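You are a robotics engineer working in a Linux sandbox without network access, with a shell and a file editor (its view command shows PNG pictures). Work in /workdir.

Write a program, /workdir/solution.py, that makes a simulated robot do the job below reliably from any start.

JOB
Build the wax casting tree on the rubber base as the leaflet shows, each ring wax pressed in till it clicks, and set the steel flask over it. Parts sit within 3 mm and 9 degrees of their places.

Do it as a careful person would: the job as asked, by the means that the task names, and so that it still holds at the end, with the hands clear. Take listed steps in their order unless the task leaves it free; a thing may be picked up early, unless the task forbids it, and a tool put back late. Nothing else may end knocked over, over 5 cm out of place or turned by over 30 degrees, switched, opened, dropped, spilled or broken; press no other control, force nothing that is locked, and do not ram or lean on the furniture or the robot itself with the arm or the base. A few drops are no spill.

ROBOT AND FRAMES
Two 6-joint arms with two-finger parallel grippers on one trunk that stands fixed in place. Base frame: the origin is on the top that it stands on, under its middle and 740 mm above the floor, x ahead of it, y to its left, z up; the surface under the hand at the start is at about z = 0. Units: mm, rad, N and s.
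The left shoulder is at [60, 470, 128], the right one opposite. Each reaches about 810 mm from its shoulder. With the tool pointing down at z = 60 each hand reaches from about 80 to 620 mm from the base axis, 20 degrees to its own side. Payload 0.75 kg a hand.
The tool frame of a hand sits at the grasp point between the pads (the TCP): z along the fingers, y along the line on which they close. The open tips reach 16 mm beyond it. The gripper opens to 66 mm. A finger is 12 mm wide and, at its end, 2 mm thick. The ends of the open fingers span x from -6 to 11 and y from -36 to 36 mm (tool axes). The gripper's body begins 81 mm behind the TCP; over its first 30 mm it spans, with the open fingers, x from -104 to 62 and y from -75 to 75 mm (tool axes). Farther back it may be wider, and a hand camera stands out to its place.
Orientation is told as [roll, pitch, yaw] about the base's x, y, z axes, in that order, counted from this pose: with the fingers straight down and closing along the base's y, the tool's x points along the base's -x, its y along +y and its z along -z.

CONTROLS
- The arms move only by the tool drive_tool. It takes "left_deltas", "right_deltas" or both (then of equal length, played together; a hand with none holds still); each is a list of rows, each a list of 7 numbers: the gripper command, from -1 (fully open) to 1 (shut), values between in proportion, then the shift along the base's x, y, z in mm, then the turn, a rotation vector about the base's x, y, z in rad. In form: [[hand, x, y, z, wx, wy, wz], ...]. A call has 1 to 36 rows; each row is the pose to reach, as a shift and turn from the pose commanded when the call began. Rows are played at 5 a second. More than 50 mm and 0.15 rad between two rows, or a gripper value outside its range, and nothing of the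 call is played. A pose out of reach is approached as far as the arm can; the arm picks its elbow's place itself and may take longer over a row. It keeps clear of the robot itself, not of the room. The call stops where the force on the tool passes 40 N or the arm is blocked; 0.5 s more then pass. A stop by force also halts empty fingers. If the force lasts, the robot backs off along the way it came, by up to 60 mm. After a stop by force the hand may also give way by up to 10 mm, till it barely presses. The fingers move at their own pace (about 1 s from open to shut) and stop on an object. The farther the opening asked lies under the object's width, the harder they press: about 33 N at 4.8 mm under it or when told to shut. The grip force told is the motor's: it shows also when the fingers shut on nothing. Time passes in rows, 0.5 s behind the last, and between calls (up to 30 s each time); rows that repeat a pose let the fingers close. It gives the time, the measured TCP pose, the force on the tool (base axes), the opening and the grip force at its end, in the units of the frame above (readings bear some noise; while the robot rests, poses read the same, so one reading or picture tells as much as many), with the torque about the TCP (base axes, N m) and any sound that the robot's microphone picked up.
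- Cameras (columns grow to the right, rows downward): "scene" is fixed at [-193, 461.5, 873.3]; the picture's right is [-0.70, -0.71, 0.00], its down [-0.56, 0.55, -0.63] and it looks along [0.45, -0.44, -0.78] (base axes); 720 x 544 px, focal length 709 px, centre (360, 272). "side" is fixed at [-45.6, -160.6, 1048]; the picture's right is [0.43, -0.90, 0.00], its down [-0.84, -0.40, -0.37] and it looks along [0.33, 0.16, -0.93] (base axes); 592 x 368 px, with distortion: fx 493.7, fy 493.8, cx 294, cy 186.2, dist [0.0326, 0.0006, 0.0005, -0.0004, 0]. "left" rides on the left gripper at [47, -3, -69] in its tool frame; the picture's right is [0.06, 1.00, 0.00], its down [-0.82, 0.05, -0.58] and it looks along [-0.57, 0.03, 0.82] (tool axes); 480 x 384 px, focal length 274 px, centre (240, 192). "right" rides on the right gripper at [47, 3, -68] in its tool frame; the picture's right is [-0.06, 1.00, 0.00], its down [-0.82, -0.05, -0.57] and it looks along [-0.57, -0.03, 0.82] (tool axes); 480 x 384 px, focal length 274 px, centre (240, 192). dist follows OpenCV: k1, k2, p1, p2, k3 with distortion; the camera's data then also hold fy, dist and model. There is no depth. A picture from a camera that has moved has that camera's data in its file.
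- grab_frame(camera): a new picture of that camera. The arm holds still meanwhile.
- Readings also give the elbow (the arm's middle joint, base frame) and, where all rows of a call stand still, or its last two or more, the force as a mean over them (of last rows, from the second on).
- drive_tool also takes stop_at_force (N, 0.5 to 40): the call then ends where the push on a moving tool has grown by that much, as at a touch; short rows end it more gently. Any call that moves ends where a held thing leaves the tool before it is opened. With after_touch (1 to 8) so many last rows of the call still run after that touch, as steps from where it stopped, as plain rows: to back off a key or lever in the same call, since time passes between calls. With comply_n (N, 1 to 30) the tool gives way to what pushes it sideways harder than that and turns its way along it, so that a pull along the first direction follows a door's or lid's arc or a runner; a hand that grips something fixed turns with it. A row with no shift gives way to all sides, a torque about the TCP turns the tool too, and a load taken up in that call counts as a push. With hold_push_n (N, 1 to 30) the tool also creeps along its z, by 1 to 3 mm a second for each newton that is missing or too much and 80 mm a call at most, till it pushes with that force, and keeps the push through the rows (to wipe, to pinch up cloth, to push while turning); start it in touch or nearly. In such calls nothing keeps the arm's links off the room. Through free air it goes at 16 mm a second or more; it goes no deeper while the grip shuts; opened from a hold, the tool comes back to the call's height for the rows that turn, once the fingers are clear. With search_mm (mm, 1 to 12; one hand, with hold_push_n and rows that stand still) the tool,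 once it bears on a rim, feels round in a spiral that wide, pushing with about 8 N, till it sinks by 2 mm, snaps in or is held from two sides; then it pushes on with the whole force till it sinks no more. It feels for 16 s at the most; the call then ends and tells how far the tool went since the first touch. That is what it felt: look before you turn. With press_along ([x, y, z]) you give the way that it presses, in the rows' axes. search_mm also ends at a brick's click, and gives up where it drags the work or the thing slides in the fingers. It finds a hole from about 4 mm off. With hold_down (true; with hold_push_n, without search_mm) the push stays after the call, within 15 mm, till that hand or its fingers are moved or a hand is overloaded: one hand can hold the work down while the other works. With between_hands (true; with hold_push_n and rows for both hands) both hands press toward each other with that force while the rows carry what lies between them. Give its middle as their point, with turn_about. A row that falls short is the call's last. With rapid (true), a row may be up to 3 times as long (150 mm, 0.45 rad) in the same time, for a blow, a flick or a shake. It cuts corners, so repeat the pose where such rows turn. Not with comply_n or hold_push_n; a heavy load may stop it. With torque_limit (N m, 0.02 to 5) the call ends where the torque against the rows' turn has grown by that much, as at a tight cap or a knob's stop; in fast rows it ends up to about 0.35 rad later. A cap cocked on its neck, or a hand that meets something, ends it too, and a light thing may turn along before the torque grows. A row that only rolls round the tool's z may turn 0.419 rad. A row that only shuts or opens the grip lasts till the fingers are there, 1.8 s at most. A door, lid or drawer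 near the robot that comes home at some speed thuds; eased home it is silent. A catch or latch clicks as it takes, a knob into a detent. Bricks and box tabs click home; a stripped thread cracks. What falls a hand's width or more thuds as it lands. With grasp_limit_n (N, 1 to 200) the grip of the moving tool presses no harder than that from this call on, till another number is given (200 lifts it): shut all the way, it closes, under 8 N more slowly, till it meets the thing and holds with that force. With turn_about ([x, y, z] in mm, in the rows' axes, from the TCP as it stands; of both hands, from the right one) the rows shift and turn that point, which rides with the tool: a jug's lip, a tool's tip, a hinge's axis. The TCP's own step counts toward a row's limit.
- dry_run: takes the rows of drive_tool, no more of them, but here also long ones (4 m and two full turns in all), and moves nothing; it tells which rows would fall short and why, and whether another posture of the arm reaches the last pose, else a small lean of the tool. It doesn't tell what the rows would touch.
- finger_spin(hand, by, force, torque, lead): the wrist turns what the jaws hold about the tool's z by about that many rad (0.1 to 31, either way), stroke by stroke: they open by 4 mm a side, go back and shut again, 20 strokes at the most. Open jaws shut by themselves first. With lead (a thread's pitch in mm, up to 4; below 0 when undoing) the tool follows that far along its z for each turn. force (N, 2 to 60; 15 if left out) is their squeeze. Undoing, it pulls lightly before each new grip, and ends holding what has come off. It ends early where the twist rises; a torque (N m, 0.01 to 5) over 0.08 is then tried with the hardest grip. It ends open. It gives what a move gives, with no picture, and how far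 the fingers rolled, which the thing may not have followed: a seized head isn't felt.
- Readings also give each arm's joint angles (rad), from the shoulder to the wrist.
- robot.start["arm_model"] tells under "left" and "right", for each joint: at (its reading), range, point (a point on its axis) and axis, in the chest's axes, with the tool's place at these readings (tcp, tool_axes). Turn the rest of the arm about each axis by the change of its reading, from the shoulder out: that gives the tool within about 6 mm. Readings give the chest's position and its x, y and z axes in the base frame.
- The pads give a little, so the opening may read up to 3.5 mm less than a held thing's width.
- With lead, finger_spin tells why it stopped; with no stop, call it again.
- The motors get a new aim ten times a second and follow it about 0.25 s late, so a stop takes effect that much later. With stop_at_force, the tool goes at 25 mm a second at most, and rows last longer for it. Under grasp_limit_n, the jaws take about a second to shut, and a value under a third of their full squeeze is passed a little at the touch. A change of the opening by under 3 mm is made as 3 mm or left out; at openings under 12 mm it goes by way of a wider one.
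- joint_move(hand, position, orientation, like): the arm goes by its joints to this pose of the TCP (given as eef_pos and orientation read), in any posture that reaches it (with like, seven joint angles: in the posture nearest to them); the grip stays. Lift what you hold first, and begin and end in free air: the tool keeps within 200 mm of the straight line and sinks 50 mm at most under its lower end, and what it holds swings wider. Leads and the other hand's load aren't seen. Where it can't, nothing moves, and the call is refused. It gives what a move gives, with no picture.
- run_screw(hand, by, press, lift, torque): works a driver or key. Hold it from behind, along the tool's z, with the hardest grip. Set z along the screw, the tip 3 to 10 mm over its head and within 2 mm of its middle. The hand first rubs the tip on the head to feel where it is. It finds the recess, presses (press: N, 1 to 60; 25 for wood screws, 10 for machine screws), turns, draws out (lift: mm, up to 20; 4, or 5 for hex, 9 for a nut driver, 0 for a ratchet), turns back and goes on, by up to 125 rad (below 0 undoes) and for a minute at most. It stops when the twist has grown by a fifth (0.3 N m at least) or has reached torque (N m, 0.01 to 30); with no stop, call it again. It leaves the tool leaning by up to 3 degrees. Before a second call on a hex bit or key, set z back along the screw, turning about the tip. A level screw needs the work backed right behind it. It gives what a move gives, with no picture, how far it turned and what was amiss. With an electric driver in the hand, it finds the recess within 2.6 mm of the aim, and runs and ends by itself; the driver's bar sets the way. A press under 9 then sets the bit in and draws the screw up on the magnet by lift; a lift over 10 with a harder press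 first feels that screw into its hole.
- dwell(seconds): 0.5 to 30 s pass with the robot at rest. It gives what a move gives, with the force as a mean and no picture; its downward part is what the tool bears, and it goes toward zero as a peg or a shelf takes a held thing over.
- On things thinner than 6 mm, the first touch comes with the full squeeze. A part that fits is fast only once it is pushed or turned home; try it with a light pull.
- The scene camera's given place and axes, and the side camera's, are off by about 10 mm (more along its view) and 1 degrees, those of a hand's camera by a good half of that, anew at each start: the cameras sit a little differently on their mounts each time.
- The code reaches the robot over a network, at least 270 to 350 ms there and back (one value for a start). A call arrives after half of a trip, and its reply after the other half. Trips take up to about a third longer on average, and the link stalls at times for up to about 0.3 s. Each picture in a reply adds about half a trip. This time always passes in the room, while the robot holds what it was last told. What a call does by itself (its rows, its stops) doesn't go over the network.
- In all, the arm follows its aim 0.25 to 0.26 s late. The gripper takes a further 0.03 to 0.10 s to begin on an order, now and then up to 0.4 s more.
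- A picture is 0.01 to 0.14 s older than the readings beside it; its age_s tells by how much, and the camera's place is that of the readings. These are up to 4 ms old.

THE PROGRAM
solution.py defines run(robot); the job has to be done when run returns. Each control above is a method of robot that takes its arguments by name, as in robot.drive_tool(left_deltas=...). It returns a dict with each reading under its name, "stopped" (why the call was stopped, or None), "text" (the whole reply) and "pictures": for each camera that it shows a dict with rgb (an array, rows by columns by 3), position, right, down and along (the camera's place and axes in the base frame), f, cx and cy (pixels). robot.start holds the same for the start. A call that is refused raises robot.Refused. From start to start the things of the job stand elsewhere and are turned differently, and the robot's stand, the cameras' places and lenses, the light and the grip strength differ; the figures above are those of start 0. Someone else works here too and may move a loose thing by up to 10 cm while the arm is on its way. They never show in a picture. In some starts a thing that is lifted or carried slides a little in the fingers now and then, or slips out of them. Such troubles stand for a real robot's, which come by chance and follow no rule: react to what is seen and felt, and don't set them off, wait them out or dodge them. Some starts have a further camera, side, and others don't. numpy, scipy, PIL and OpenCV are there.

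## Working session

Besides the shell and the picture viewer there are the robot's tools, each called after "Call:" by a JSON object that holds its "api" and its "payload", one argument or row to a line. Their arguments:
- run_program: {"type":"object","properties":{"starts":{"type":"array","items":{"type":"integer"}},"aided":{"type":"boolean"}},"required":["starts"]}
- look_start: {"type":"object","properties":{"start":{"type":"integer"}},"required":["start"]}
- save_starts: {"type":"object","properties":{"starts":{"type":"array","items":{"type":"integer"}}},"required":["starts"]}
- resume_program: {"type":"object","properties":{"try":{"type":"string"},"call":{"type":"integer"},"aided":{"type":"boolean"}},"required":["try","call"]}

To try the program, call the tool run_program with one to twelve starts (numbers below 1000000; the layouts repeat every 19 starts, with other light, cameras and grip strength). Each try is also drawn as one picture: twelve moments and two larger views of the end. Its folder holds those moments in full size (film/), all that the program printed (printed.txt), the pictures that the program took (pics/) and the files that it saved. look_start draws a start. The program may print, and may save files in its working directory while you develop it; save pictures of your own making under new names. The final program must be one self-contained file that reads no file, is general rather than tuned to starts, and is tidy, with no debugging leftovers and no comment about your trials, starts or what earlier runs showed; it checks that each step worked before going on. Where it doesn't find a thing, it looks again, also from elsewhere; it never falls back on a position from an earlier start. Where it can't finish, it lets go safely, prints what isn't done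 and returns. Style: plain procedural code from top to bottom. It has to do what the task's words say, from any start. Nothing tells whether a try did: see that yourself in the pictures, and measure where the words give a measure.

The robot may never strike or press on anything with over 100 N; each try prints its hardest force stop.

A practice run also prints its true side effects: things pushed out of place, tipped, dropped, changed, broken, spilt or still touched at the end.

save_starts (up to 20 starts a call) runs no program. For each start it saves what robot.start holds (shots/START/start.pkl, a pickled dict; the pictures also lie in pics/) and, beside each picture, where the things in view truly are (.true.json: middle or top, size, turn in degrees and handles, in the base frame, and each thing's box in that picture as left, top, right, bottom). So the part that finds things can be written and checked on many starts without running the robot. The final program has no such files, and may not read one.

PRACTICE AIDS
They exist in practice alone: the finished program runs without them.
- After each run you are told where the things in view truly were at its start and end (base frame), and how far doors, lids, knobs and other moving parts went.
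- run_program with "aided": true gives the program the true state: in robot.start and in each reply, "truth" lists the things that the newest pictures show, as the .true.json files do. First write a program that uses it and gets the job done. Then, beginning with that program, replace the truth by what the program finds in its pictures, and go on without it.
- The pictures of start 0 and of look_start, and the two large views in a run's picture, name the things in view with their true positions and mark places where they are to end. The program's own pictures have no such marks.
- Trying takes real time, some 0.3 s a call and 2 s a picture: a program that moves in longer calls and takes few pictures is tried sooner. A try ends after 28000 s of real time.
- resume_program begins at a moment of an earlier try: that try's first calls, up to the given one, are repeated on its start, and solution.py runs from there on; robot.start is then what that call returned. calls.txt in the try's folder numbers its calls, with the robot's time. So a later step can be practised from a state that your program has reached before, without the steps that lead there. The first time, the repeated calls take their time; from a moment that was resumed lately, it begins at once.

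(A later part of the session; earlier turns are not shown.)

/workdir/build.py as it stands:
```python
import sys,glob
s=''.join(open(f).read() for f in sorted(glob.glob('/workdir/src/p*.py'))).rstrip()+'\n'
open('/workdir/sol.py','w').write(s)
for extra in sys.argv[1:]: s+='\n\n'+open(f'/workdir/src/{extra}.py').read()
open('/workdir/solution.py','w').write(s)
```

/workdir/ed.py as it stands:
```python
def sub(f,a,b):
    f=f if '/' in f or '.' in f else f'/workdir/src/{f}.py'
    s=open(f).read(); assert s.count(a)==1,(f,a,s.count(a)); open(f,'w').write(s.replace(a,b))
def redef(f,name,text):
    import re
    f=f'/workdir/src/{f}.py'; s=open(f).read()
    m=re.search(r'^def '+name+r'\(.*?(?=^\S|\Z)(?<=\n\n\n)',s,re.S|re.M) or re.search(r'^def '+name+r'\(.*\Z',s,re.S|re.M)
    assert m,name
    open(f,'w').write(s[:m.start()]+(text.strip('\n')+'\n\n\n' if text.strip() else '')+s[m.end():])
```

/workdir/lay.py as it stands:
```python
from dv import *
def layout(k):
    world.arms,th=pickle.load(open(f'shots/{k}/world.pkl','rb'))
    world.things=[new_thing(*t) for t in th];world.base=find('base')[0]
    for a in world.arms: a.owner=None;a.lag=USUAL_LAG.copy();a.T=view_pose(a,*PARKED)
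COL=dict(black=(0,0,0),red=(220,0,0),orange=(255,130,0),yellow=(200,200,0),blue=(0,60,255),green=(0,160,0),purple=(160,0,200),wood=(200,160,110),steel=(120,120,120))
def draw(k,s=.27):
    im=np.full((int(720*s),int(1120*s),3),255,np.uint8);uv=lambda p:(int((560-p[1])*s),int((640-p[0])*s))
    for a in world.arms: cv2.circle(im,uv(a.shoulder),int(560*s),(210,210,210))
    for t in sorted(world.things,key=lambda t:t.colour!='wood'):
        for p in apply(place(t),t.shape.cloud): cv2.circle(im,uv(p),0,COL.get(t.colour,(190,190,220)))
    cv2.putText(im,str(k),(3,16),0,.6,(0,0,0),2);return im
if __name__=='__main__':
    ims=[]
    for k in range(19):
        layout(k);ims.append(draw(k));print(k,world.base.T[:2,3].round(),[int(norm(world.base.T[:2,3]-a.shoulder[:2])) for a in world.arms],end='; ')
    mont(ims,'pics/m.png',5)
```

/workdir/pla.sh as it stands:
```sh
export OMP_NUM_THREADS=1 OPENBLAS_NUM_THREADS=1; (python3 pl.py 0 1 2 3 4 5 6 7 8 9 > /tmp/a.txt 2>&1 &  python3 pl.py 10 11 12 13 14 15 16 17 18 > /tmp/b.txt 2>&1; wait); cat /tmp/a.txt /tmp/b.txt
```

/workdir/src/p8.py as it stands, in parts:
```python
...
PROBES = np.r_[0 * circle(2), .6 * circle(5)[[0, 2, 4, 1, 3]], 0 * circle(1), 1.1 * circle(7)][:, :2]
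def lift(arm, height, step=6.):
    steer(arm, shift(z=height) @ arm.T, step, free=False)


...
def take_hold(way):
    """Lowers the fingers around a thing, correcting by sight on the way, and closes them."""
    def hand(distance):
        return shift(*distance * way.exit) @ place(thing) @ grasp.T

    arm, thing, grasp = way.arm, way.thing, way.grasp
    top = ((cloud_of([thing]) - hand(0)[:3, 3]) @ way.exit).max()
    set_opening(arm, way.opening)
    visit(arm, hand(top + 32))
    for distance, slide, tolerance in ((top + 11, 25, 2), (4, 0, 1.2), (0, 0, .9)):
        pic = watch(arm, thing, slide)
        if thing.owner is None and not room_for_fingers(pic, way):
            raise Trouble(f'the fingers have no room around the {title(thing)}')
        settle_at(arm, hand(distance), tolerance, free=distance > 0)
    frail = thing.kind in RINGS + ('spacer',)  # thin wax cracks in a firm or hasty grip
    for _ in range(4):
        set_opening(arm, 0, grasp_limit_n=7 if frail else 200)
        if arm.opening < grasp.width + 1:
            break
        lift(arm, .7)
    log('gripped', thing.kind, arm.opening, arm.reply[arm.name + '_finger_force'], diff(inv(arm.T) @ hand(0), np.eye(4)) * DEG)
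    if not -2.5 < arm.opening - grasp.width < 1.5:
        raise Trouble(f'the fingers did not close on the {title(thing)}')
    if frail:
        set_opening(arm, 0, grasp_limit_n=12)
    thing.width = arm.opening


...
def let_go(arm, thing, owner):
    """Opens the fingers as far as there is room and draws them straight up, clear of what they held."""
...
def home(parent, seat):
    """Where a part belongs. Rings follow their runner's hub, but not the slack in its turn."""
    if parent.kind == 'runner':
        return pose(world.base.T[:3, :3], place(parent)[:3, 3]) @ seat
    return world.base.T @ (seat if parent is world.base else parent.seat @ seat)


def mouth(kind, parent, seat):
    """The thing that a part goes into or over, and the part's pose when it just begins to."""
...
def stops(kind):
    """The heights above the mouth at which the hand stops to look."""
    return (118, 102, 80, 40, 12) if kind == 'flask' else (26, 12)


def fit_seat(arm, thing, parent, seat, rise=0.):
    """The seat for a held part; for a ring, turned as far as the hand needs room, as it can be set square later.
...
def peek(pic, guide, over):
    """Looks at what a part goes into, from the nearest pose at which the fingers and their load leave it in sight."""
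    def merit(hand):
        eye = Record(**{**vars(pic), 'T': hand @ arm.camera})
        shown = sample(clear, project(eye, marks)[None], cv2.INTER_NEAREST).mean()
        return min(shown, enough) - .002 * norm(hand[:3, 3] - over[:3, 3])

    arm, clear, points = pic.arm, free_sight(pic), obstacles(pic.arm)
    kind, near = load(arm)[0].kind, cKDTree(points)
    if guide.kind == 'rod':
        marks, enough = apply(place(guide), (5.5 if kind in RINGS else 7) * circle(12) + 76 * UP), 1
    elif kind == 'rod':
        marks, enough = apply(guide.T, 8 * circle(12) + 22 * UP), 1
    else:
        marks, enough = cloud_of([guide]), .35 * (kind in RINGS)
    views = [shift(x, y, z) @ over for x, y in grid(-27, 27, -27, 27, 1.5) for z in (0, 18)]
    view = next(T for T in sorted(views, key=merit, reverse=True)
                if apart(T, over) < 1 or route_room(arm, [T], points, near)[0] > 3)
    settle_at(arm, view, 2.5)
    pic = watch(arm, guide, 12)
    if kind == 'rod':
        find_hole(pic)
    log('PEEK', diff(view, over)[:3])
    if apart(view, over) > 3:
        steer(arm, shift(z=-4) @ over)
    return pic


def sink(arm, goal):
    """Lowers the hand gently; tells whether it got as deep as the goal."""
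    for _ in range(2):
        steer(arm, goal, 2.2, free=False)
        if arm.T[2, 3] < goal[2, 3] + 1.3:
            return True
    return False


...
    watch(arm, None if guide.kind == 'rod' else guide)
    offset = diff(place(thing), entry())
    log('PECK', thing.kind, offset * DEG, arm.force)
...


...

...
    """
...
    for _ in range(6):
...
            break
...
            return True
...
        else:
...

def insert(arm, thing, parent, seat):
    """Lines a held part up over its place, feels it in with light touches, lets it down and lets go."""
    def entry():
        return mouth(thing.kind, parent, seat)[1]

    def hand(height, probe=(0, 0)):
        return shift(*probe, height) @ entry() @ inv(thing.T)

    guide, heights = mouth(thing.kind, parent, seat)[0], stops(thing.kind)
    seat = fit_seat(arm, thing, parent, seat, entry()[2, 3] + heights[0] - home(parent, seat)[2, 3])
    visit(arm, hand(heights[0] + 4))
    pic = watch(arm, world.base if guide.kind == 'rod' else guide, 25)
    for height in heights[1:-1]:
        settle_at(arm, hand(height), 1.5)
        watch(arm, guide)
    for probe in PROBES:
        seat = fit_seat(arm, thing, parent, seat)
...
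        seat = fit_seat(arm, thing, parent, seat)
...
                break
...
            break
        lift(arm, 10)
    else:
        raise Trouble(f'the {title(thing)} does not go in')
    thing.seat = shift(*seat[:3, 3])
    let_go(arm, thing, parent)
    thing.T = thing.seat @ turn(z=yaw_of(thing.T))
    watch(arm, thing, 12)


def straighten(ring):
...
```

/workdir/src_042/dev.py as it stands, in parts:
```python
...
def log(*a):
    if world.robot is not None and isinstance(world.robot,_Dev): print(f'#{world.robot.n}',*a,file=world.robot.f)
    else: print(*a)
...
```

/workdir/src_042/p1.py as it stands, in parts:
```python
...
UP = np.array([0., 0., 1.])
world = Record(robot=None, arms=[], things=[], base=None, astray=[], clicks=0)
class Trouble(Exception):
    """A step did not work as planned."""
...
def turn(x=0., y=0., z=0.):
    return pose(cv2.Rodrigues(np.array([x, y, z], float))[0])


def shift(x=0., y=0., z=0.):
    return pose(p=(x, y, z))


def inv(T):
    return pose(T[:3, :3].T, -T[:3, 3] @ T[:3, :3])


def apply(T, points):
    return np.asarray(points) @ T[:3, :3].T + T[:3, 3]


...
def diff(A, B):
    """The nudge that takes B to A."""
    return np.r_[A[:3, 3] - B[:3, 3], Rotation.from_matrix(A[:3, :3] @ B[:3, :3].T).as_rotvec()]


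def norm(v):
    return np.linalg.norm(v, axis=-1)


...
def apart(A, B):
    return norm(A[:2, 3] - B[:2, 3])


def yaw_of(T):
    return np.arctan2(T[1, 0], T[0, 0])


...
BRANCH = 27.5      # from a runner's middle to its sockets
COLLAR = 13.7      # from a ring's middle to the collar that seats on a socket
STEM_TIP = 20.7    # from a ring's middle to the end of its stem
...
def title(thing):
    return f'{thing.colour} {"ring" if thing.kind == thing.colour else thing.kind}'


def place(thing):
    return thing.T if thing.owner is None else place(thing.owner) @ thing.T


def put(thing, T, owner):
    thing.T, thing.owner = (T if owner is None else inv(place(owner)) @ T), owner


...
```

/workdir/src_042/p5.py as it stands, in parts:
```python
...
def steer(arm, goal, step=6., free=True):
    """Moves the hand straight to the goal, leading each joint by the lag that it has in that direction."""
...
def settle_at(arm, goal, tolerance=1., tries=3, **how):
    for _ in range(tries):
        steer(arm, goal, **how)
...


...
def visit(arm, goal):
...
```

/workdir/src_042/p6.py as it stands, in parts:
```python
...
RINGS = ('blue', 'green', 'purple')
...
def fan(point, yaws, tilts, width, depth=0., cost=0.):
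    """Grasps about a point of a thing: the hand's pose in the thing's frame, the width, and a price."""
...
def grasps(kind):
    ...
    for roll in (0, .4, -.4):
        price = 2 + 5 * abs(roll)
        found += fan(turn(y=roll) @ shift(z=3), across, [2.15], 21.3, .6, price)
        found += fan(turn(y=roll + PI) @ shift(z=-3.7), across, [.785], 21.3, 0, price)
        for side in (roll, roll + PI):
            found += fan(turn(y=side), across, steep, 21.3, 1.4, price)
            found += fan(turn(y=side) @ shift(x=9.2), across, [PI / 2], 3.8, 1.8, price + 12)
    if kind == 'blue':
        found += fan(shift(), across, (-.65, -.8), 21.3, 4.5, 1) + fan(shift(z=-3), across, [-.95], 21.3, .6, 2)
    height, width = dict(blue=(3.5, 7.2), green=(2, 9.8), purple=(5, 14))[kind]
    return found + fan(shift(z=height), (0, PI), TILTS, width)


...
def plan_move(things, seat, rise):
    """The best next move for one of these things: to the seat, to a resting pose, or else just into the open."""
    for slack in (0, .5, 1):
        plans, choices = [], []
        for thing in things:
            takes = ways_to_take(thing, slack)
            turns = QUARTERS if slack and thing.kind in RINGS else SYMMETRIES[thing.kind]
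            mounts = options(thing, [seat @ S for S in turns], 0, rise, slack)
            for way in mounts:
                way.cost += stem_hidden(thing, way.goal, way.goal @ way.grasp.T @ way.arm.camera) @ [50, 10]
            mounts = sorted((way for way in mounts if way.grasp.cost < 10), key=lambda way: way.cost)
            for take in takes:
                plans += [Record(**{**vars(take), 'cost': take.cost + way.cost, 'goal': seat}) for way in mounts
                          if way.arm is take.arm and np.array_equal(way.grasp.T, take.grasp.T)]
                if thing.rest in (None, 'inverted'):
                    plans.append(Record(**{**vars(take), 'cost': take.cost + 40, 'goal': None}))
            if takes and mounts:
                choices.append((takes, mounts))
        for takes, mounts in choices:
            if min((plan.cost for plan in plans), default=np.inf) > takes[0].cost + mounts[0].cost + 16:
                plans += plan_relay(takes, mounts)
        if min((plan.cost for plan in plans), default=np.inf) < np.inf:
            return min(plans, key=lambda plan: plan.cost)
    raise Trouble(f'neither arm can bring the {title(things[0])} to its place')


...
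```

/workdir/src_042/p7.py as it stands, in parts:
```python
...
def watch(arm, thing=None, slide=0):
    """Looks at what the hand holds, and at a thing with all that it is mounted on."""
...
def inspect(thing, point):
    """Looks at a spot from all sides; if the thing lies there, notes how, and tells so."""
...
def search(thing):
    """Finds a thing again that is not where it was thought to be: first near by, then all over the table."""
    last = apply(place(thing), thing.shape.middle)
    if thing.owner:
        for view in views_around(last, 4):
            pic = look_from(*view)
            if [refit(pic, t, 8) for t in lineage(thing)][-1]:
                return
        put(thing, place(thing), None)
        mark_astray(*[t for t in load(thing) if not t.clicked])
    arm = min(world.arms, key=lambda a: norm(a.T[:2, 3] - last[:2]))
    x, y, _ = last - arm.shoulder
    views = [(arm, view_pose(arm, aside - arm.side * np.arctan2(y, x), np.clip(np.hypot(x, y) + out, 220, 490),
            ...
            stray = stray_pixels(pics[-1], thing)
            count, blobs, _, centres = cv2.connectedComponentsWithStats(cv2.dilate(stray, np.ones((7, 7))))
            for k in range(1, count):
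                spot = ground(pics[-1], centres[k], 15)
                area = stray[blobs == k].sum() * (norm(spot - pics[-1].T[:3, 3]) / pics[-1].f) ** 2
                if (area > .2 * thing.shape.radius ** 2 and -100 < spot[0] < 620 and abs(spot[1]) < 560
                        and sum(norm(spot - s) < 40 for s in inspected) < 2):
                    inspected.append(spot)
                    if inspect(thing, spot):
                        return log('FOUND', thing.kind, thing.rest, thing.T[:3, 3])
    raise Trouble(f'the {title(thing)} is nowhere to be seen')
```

```bash
cd /workdir && cp -r src src_042 && python3 - <<'E'
from ed import *
redef('p8','sink','''
def sink(arm, goal):
    """Lowers the hand gently; tells whether it got as deep as the goal."""
    for _ in range(2):
        steer(arm, goal, 2.2, free=False)
        if arm.T[2, 3] < goal[2, 3] + 1.3:
            return True
    return False


def feel_in(arm, thing, guide, entry, start):
    """Lowers a part from the hand's pose start into or over something firm; tells whether it went on."""
    settle_at(arm, shift(z=3.5) @ start, .7, 4)
    if sink(arm, shift(z=-3.5) @ start):
        sink(arm, shift(z=-6.3) @ start)
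    watch(arm, None if guide.kind == 'rod' else guide)
    offset = diff(place(thing), entry())
    log('PECK', thing.kind, offset * DEG, arm.force)
    return offset[2] < -4.7 and norm(offset[:2]) < 2.7 and norm(offset[3:5]) < .12


def feel_socket(arm, ring, runner, seat, start):
    """Lowers a ring's stem into a runner's socket; tells whether it went in.

    A runner is loose on the rod. A stem that catches tips it, and slips in when it is drawn toward the hub.
    """
    inward = -world.base.T[:3, :2] @ seat[:2, 3] / BRANCH
    draw, depth = dict(blue=1.2, green=.5)[ring.kind], 3.4
    settle_at(arm, shift(*draw * inward + 3.5 * UP) @ start, .9, 4)
    for _ in range(6):
        steer(arm, shift(*draw * inward - depth * UP) @ start, 2.2, free=False)
        watch(arm, runner)
        tip = apply(inv(place(runner)) @ place(ring), -STEM_TIP * UP) - seat[:3, 3] + COLLAR * UP
        tipped = -place(runner)[:3, 2] @ inward
        log('PECK', ring.kind, f'{draw:.1f} {depth:.1f} tip', tip, f't{tipped * 57:.0f} lean {57 * norm(place(ring)[:2, 2]):.0f}', np.r_[diff(arm.T, start)[:3] @ inward, diff(arm.T, start)[2]])
        if norm(tip[:2]) > 4 or norm(place(ring)[:2, 2]) > .17:
            break
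        if tip[2] < -4.2 and tipped < .07:
            return True
        if tipped > .06:
            draw, depth = draw + 1.2, min(depth, 4.8)
        else:
            depth += min(5.3 + tip[2], 2)
        if draw > 3.7 or depth > 8:
            break
    return False


def let_down(arm, thing, goal):
    """Slides a part that has gone on down to its seat."""
    for _ in range(6):
        height = place(thing)[2, 3] - goal[2, 3]
        if height < (3 if thing.kind in RINGS else 1):
            break
        steer(arm, shift(z=max(height - 20, -2)) @ goal @ inv(thing.T), 3, free=False)
        log('SLIDE', thing.kind, diff(place(thing), goal) * DEG, arm.force)
''')
redef('p8','insert','''
def insert(arm, thing, parent, seat):
    """Lines a held part up over its place, feels it in with light touches, lets it down and lets go."""
    def entry():
        return mouth(thing.kind, parent, seat)[1]

    def hand(height, probe=(0, 0)):
        return shift(*probe, height) @ entry() @ inv(thing.T)

    guide, heights = mouth(thing.kind, parent, seat)[0], stops(thing.kind)
    seat = fit_seat(arm, thing, parent, seat, entry()[2, 3] + heights[0] - home(parent, seat)[2, 3])
    visit(arm, hand(heights[0] + 4))
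    pic = watch(arm, world.base if guide.kind == 'rod' else guide, 25)
    for height in heights[1:-1]:
        settle_at(arm, hand(height), 1.5)
        watch(arm, guide)
    for probe in PROBES:
        seat = fit_seat(arm, thing, parent, seat)
        pic = peek(pic, guide, hand(heights[-1]))
        seat = fit_seat(arm, thing, parent, seat)
        if guide.kind == 'runner':
            if feel_socket(arm, thing, guide, seat, hand(0, 1.6 * probe)):
                break
        elif feel_in(arm, thing, guide, entry, hand(0, probe)):
            let_down(arm, thing, home(parent, seat))
            break
        lift(arm, 10)
    else:
        raise Trouble(f'the {title(thing)} does not go in')
    thing.seat = shift(*seat[:3, 3])
    let_go(arm, thing, parent)
    thing.T = thing.seat @ turn(z=yaw_of(thing.T))
    watch(arm, thing, 12)
''')
sub('p8','''    if apart(view, over) > 3:
        steer(arm, shift(z=-4) @ over)
''','''    if apart(view, over) > 3:
        steer(arm, shift(z=-4) @ over)
    return pic
''')
E
cat pl.py; grep -h PLAN runs/041_*/log.txt | grep blue | sed 's/  */ /g; s/\[ /[/g' | cut -c1-110 | head -70
```

```text
from lay import *
import json
def sim(k):
    layout(k);base=world.base;t0=time.time()
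    tr=[t for t in json.load(open(f'shots/{k}/pics/000_scene.true.json'))['things'] if 'base' in t['name']]
    if tr: base.T=on_table(*base.T[:2,3],np.radians(tr[0]['yaw']))
    choose_front();out=[]
    steps=[('rod','red',shift(z=6)),('runner','orange',shift(z=22))]+[('blue','blue',shift(*Q,34+COLLAR)) for Q in SOCKETS]+[('spacer','red',shift(z=34)),('runner','yellow',shift(z=68))]+[('green','green',shift(*Q,80+COLLAR)) for Q in SOCKETS]+[('purple','purple',shift(z=82+COLLAR)@QUARTERS[1]),('flask','steel',shift(z=6))]
    for kind,col,seat in steps[:int(__import__('os').environ.get('N',99))]:
        s=kind[:2].upper()+':'
        for i in range(4):
            try: p=plan_move(loose(kind,col),base.T@seat,dict(rod=42,runner=108-seat[2,3],spacer=74,flask=130).get(kind,33))
            except Trouble: s+='FAIL';t=loose(kind,col)[0];put(t,base.T@seat,base);break
            lean=np.arccos(-(p.goal@p.grasp.T)[2,2].clip(-1,1))
            if kind=='blue' and not p.rest: s+=f'[{p.grasp.width:.0f} {np.arcsin(p.grasp.T[2,0]):.2f}]'
            s+=f'{p.arm.name[0]}{p.cost:.0f}'+('>' if p.rest else f'/{lean:.1f}'.replace('0.','.').replace('/.0',''))
            if p.rest: p.thing.T=p.goal;come_to_rest(p.thing)
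            else: put(p.thing,base.T@seat,base);break
        out.append(s)
    print(k,f'{time.time()-t0:.0f}s',' '.join(out),flush=True)
for k in sys.argv[1:]: sim(int(k))
#106 PLAN blue left 12 None [320.74 -2.48 45.9 ] 7.2 [-0.48 0. -0.88] [0. 0. 1.]
#132 PLAN blue left 21 None [295.1 -30.72 46.59] 21.3 [0. 0.72 -0.7 ] [0. 0. 1.]
#159 PLAN blue left 12 None [290.64 22.99 46.48] 7.2 [-0.48 0. -0.88] [0. 0. 1.]
#187 PLAN blue left 10 None [265.96 -3.83 46.27] 21.3 [0. 0.25 -0.97] [0. 0. 1.]
#108 PLAN blue left 9 None [180.41 20.13 47.93] 21.3 [0. 0.25 -0.97] [0. 0. 1.]
#132 PLAN blue left 11 None [211.66 43.09 47.44] 7.2 [-0.48 0. -0.88] [0. 0. 1.]
#159 PLAN blue left 25 None [202.87 -10.36 47.41] 7.2 [-0.48 0. -0.88] [0. 0. 1.]
#201 PLAN blue left 25 None [202.9 -10.48 47.62] 7.2 [-0.48 0. -0.88] [0. 0. 1.]
#248 PLAN blue right 8 None [203.02 -10.32 48.05] 7.2 [-0.48 0. -0.88] [0. 0. 1.]
#103 PLAN blue left 10 None [131.02 -55.86 46.35] 21.3 [-0. -0.25 -0.97] [0. 0. 1.]
#131 PLAN blue left 47 None [167.56 -67.22 45.54] 7.2 [-0.25 0. -0.97] [0. 0. 1.]
#155 PLAN blue left 28 None [118.56 -92.87 46.09] 7.2 [-0.48 0. -0.88] [0. 0. 1.]
#178 PLAN blue left 21 None [156.17 -103.93 46.16] 21.3 [0. 0.25 -0.97] [0. 0. 1.]
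#102 PLAN blue left 12 None [335.82 -2.98 48.09] 7.2 [-0.48 0. -0.88] [0. 0. 1.]
#137 PLAN blue right 22 None [302.91 -19.55 47.3 ] 21.3 [-0. -0.72 -0.7 ] [0. 0. 1.]
#165 PLAN blue left 11 None [314.54 30.36 48.32] 7.2 [0.48 0. -0.88] [0. 0. 1.]
#192 PLAN blue left 10 None [284.46 13.81 47.87] 21.3 [-0. -0.25 -0.97] [0. 0. 1.]
#147 PLAN blue left 14 None [343.96 -41.09 46.92] 7.2 [-0.48 0. -0.88] [0. 0. 1.]
#174 PLAN blue left 22 None [309.09 -56.93 46.78] 21.3 [0. 0.72 -0.7 ] [0. 0. 1.]
#198 PLAN blue left 11 None [326.48 -5.73 46.56] 7.2 [-0.48 0. -0.88] [0. 0. 1.]
#224 PLAN blue left 10 None [293.27 -21.49 46.63] 21.3 [0. 0.25 -0.97] [0. 0. 1.]
#125 PLAN blue right 29 None [370.18 -185.37 47.72] 21.3 [-0. -0.72 -0.7 ] [0. 0. 1.]
#164 PLAN blue left 32 None [331.21 -194.58 46.46] 21.3 [0. 0.81 -0.58] [0. 0. 1.]
#411 PLAN blue left 26 None [360.24 -143.74 45.97] 21.3 [0. 0.81 -0.58] [0. 0. 1.]
#467 PLAN blue right 19 None [362. -143.96 44.52] 21.3 [-0. -0.81 -0.58] [0. 0. 1.]
#496 PLAN blue left 21 None [324.01 -153.97 46.26] 21.3 [0. 0.72 -0.7 ] [0. 0. 1.]
#126 PLAN blue right 29 None [412.11 -159.77 47.92] 21.3 [-0. -0.72 -0.7 ] [0. 0. 1.]
#158 PLAN blue right 31 lying [80. -160. 4.] 21.3 [0. -1. 0.] [0. 0. 1.]
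#177 PLAN blue right 27 None [410.91 -160.24 46.88] 21.3 [-0. -0.81 -0.58] [0. 0. 1.]
#204 PLAN blue right 31 lying [140. -200. 4.] 21.3 [-0. -1. -0.] [0. 0. 1.]
#223 PLAN blue right 27 None [411.21 -160.53 46.47] 21.3 [-0. -0.81 -0.58] [0. 0. 1.]
#261 PLAN blue right 32 lying [140. -200. 4.] 21.3 [-0. -1. -0.] [0. 0. 1.]
#279 PLAN blue right 27 None [411.25 -160.59 46.18] 21.3 [-0. -0.81 -0.58] [0. 0. 1.]
#306 PLAN blue right 31 None [411.25 -160.59 46.18] 21.3 [-0. -0.81 -0.58] [0. 0. 1.]
#337 PLAN blue right 31 lying [140. -200. 4.] 21.3 [-0. -1. -0.] [0. 0. 1.]
#357 PLAN blue right 27 None [410.55 -160.79 46.69] 21.3 [-0. -0.81 -0.58] [0. 0. 1.]
#387 PLAN blue left 34 lying [360. 0. 4.] 21.3 [0. 0.81 -0.58] [0. 0. 1.]
#406 PLAN blue right 19 None [377.81 -182.84 46.67] 21.3 [-0. -0.81 -0.58] [0. 0. 1.]
#436 PLAN blue left 34 None [387.82 -128.83 46.78] 21.3 [0. 0.81 -0.58] [0. 0. 1.]
#515 PLAN blue left 36 lying [160. -140. 4.] 21.3 [-0. -0.71 -0.71] [0. 0. 1.]
#536 PLAN blue right 20 None [388.88 -131.69 47.36] 21.3 [-0. -0.81 -0.58] [0. 0. 1.]
#130 PLAN blue left 14 None [91.2 -128.8 50.66] 21.3 [-0. -0.48 -0.88] [0. 0. 1.]
#185 PLAN blue left 15 None [89.89 -129.46 46.39] 21.3 [-0. -0.48 -0.88] [0. 0. 1.]
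#214 PLAN blue right 24 None [80.08 -165.86 50.09] 21.3 [0. 0.72 -0.7 ] [0. 0. 1.]
#244 PLAN blue right 24 lying [160. -60. 4.] 21.3 [0. -1. 0.] [0. 0. 1.]
#265 PLAN blue right 19 None [53.21 -119.3 48.24] 21.3 [-0. -0.81 -0.58] [0. 0. 1.]
#366 PLAN blue left 34 lying [120. 40. 4.] 21.3 [-0. -0.81 -0.58] [0. 0. 1.]
#385 PLAN blue right 18 None [40.32 -158.65 47.32] 21.3 [-0. -0.81 -0.58] [0. 0. 1.]
```

```bash
cd /workdir && for d in runs/041_*; do grep -A4 "gripped blue" $d/log.txt | grep -E "gripped|held" | awk '/gripped/{o=$4;n=0} /held/{if(n++==0) print o, $0}' | sed 's/  */ /g; s/\[ /[/g; s/held blue//' ; done | cut -c1-70
```

```text
6.7 #118  0.89 272 [-0.09 -0.1 -0.01 0.97 -1.56 -1.62]
20.9 #146  0.97 386 [-0.34 0.11 0.38 1.25 0.49 -1.11]
6.9 #173  1.00 278 [-0.16 0.09 0. -0.76 -1. -0.03]
20.9 #199  0.96 365 [-0.47 0.1 0.88 1.72 0.79 -0.57]
21.2 #121  0.89 233 [-0.76 -0.01 0.61 0.13 -0.64 -0.07]
6.8 #145  0.94 245 [-0.12 0.11 0.01 -0.45 -2.05 -1.27]
6.5 #171  0.97 239 [0.08 0.16 0.04 -0.85 -1.95 -0.91]
6.5 #216  0.98 240 [0.09 0.12 0.04 -0.79 -1.63 -1.28]
6.5 #260  0.93 234 [0.14 0.13 -0.19 -0.43 0.2 -0.35]
21.1 #117  0.82 188 [-1.13 -0.12 0.22 0.25 0.48 -0.18]
6.7 #143  0.98 189 [-0.15 0.07 0.24 -0.46 -1.5 -1.44]
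7.0 #167  0.96 218 [0.01 0.08 0.02 -0.75 -2.57 -1.48]
21.1 #192  0.95 280 [-0.62 0.06 0.45 -0.26 1.31 0.13]
6.7 #115  0.97 228 [-0.24 0.55 -0.04 -3.34 -0.97 0.94]
21.0 #152  0.98 360 [-0.29 -0.32 -0.11 -0.4 1.21 0.33]
6.7 #178  0.95 238 [0.12 -0.08 -0.05 0.22 -1.34 1.04]
21.0 #205  0.96 304 [-0.55 0.01 0.48 0.82 1.76 -0.31]
6.4 #161  0.95 280 [-0.11 -0.01 -0.03 -0.41 -1.71 -0.53]
21.0 #187  0.88 394 [-0.44 0.1 -0.21 -0.24 0.39 -0.2 ]
6.4 #210  0.97 272 [-0.04 0.12 0.17 -1.02 -1.69 0.5 ]
21.0 #236  0.97 367 [-0.4 0.15 0.87 -0.14 1.4 -0.11]
20.9 #139  0.89 420 [0.15 -0.17 0.84 -0.69 1.32 -0.16]
20.9 #179  0.91 348 [-0.48 0.02 0.13 -0.18 0.31 0.5 ]
21.0 #423  0.96 307 [-0.2 0.04 0.49 -0.21 0.6 0.54]
21.4 #483  0.95 498 [-0.35 -0.19 0.17 -0.22 1.49 -0.37]
20.9 #513  0.95 370 [-1.13 0.1 -0.14 -2.65 1.16 2.49]
20.7 #142  0.94 323 [-1.03 -0.09 0.34 -3.33 1.08 3.88]
21.4 #170  0.96 411 [-0.06 -0.2 0.31 0.22 -1. -0.41]
20.9 #191  0.95 406 [-0.42 -0.15 0.59 -0.27 1.07 0.14]
20.9 #217  0.96 387 [-0.63 -0.16 0.57 -0.12 -1.38 -0.28]
20.9 #241  0.92 396 [0.7 -0.25 0.53 0.09 1.18 -0.86]
21.2 #273  0.97 393 [-0.63 -0.16 0.73 -0.37 -1.66 -0.92]
21.2 #295  0.93 396 [0.41 -0.25 0.75 -0.49 1.28 -0.47]
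21.2 #320  0.97 406 [-0.4 -0.27 0.65 -1.35 0.99 0.72]
20.9 #351  0.96 393 [0.12 -0.16 0.29 0.72 -1.72 1.59]
21.2 #375  0.91 400 [0.24 -0.25 0.25 0.2 1.02 -0.62]
20.9 #400  0.83 356 [-0.42 0.1 0.48 1.36 0.59 -1.26]
21.2 #422  0.90 411 [-0.42 -0.08 0.8 -0.19 0.86 -0.59]
20.9 #450  0.89 369 [-0.53 0.12 -0.17 0.78 0.68 -0.6 ]
20.9 #530  0.91 179 [-0.01 0.07 0.39 -0.38 -0.04 -0.27]
21.4 #551  0.93 403 [-0.61 -0.19 0.71 -0.63 1.01 -0.09]
21.1 #142  0.89 259 [-0.73 -0. 0.7 -1.41 0.08 0.92]
21.1 #200  0.97 321 [-0.82 0.13 0.87 -1.31 0.17 0.89]
21.1 #231  0.89 341 [-1.7 0.06 0.08 0.25 1.01 -0.09]
21.1 #258  0.98 333 [0.13 0.08 0.31 0.36 0.4 0.24]
21.3 #277  0.81 345 [-0.62 -0.08 0.89 1.4 -1.17 -0.05]
21.1 #379  0.80 417 [-0.64 0.04 0.65 0.52 1.56 -0.65]
21.1 #399  0.88 348 [-0.34 0.17 0.23 0.91 -0.29 -2.15]
```

```bash
cd /workdir && python3 - <<'E'
from ed import *
sub('p6','''        found += fan(shift(), across, (-.65, -.8), 21.3, 4.5, 1) + fan(shift(z=-3), across, [-.95], 21.3, .6, 2)
''','''        found += fan(shift(), across, [-.65], 21.3, 4.5, 3) + fan(shift(), across, [-.8], 21.3, 4.5, 8)
''')
sub('p6','@ [50, 10]','@ [12, 6]')
E
python3 build.py dev full && N=6 sh pla.sh
```

```text
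0 5s RO:l5 RU:l8 BL:[7 -0.50]l12/.5 BL:[7 -0.50]l11/.5 BL:[7 -0.50]l12/.5 BL:[21 -0.25]l9/.3
1 5s RO:l5 RU:l8 BL:[21 -0.25]l9/.3 BL:[7 0.25]l19/.3 BL:[7 -0.50]l11/.5 BL:[21 -0.25]l9/.3
2 4s RO:l5 RU:l8 BL:[21 -0.00]l15 BL:[7 0.25]l19/.3 BL:[7 -0.50]l15/.5 BL:[21 -0.25]l9/.3
3 4s RO:l5 RU:l11/.3 BL:[21 -0.25]l10/.3 BL:[7 0.25]l19/.3 BL:[7 -0.00]l18 BL:[21 -0.25]l16/.3
4 5s RO:l5 RU:l8 BL:[21 -0.25]l10/.3 BL:[7 -0.25]l21/.3 BL:[7 -0.50]l12/.5 BL:[21 -0.25]l9/.3
5 5s RO:l5 RU:l8 BL:[21 -0.25]l9/.3 BL:[7 -0.50]l11/.5 BL:[7 0.25]l18/.3 BL:[7 -0.50]l13/.5
6 5s RO:l5 RU:l8 BL:[21 -0.00]l12 BL:[7 0.25]l18/.3 BL:[7 -0.50]l12/.5 BL:[21 -0.25]l9/.3
7 5s RO:l5 RU:l8 BL:[21 -0.25]l9/.3 BL:[7 0.25]l20/.3 BL:[7 -0.50]l11/.5 BL:[21 -0.25]l9/.3
8 5s RO:l5 RU:l9 BL:[21 -0.25]l16/.3 BL:[7 -0.00]l16 BL:[7 -0.25]l15/.3 BL:[21 -0.25]l10/.3
9 5s RO:l5 RU:l8 BL:[21 -0.25]l9/.3 BL:[7 -0.50]l11/.5 BL:[7 0.25]l16/.3 BL:[21 -0.25]l9/.3
10 5s RO:l5 RU:l8 BL:[21 -0.25]l9/.3 BL:[7 -0.50]l12/.5 BL:[7 -0.50]l11/.5 BL:[21 -0.25]l9/.3
11 4s RO:l5 RU:l8 BL:[7 -0.50]l12/.5 BL:[7 0.25]l19/.3 BL:[7 -0.50]l11/.5 BL:[21 -0.25]l10/.3
12 5s RO:l6 RU:l10/.3 BL:[7 -0.50]l14/.5 BL:[7 0.25]l19/.3 BL:[7 -0.50]l12/.5 BL:[21 -0.25]l10/.3
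13 5s RO:l5 RU:r8 BL:[21 -0.25]l9/.3 BL:[7 -0.50]l11/.5 BL:[7 -0.50]l11/.5 BL:[7 -0.50]l13/.5
14 28s RO:r12/.5 RU:l11>r8 BL:[21 0.65]r27/.6 BL:[21 0.78]r38/.8 BL:[21 0.78]l32/.8 BL:[21 -0.65]l28/.7
15 5s RO:l8/.3 RU:l10/.3 BL:[7 -0.50]l13/.5 BL:[7 -0.50]l21/.5 BL:[7 -0.50]l12/.5 BL:[21 -0.50]l15/.5
16 26s RO:r13/.8 RU:l14>r8 BL:[21 0.65]r27/.6 BL:[21 0.78]r36/.8 BL:l40>[21 0.95]r25/.9 BL:l40>[21 0.95]r24/.9
17 8s RO:r10/.5 RU:l15/.3 BL:[21 -0.50]l14/.5 BL:[21 0.78]r29/.8 BL:[21 0.78]r36/.8 BL:[21 0.50]l32/.5
18 14s RO:r12/.5 RU:r8 BL:[21 -0.50]r26/.5 BL:[21 0.78]r30/.8 BL:l42>[21 0.95]r25/.9 BL:[7 -0.50]l15/.5
```

```bash
cd /workdir && python3 - <<'E'
from ed import *
sub('p7','''    last = apply(place(thing), thing.shape.middle)
    if thing.owner:
''','''    last, owner = apply(place(thing), thing.shape.middle), thing.owner
    if owner:
''')
sub('p7','''                    if inspect(thing, spot):
''','''                    if inspect(thing, spot):
                        if owner and norm(thing.T[:3, 3] - (place(owner) @ thing.seat)[:3, 3]) < 4:
                            put(thing, thing.T, owner)
''')
sub('p8','''    frail = thing.kind in RINGS''','''    if norm(diff(arm.T, hand(0))[:3]) > 4:
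        raise Trouble(f'the fingers did not get around the {title(thing)}')
    frail = thing.kind in RINGS''')
E
grep -h gripped runs/04[01]_*/log.txt | python3 -c "
import sys,re,numpy as np
v=[(np.linalg.norm(np.array(re.search(r'\[(.*)\]',l)[1].split(),float)[:3]),l.split()[2]) for l in sys.stdin];print(len(v),[(round(a,1),b) for a,b in sorted(v)[-12:]])" | sed 's/np.float64//g'; python3 build.py dev full
```

```text
213 [((3.5), 'blue'), ((3.7), 'runner'), ((3.8), 'rod'), ((3.9), 'blue'), ((4.2), 'blue'), ((4.5), 'rod'), ((4.7), 'spacer'), ((5.2), 'green'), ((6.2), 'green'), ((6.5), 'blue'), ((8.1), 'rod'), ((21.2), 'blue')]
```

```bash
cd /workdir && grep gripped runs/04[01]_*/log.txt | python3 -c "
import sys,re,numpy as np
for l in sys.stdin:
  v=np.array(re.search(r'\[(.*)\]',l)[1].split(),float)
  if np.linalg.norm(v[:3])>3.2: print(re.sub(' +',' ',l.strip())[5:].replace('/log.txt',''))"
```

```text
040_start25:#293 gripped blue 5.3 7.0 [-0.33 1.1 4.02 0.05 -0. -0.1 ]
040_start29:#477 gripped green 21.1 7.9 [-0.03 -3.18 -0.73 0.15 -0.3 0.19]
040_start30:#299 gripped blue 0.0 3.8 [ 9.68 17.58 6.7 -1.22 -0.36 0.82]
040_start31:#87 gripped runner 22.6 32.4 [-0.57 1.37 3.39 -0.48 -0.37 0.41]
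040_start32:#331 gripped spacer 17.2 8.7 [ 0.76 -0.25 4.68 0.32 0.45 0.01]
040_start32:#452 gripped green 21.2 6.8 [ 0.18 -5.14 -0.79 0.17 0.17 0.42]
040_start33:#102 gripped rod 6.7 33.1 [ 6.54 0.06 -4.81 -0.15 0.57 -0.35]
040_start34:#123 gripped blue 6.8 5.9 [-1.47 0.65 6.27 -0.47 1.12 -0.5 ]
040_start34:#491 gripped green 21.1 7.4 [ 0.19 -6.11 -1. 0.2 -0.14 0.57]
040_start36:#63 gripped rod 7.2 21.2 [-3.34 0.01 2.99 -0.05 -0.4 0. ]
041_start33:#582 gripped blue 6.8 6.1 [ 0.83 0.56 -3.18 0.04 0.04 0.01]
041_start35:#238 gripped blue 20.9 6.7 [-2. -1.01 2.44 0.29 -0.18 0.02]
041_start35:#292 gripped blue 21.2 6.5 [-2.01 -1.53 2.45 -0.1 -0.37 0.51]
041_start35:#372 gripped blue 21.2 6.9 [-2.24 -1.88 2.51 0.06 -0.45 0.35]
041_start36:#59 gripped rod 7.0 21.0 [-2.94 -0.56 2.27 0.23 -0.41 0.24]
```

```bash
cd /workdir && python3 - <<'E'
from ed import *
sub('p8','''norm(diff(arm.T, hand(0))[:3]) > 4:''','''norm(apply(inv(arm.T), hand(0)[:3, 3]) * [1, 0, 1]) > 5:''')
E
python3 build.py dev full; python3 -c "import solution"
```

```text
(no output)
```

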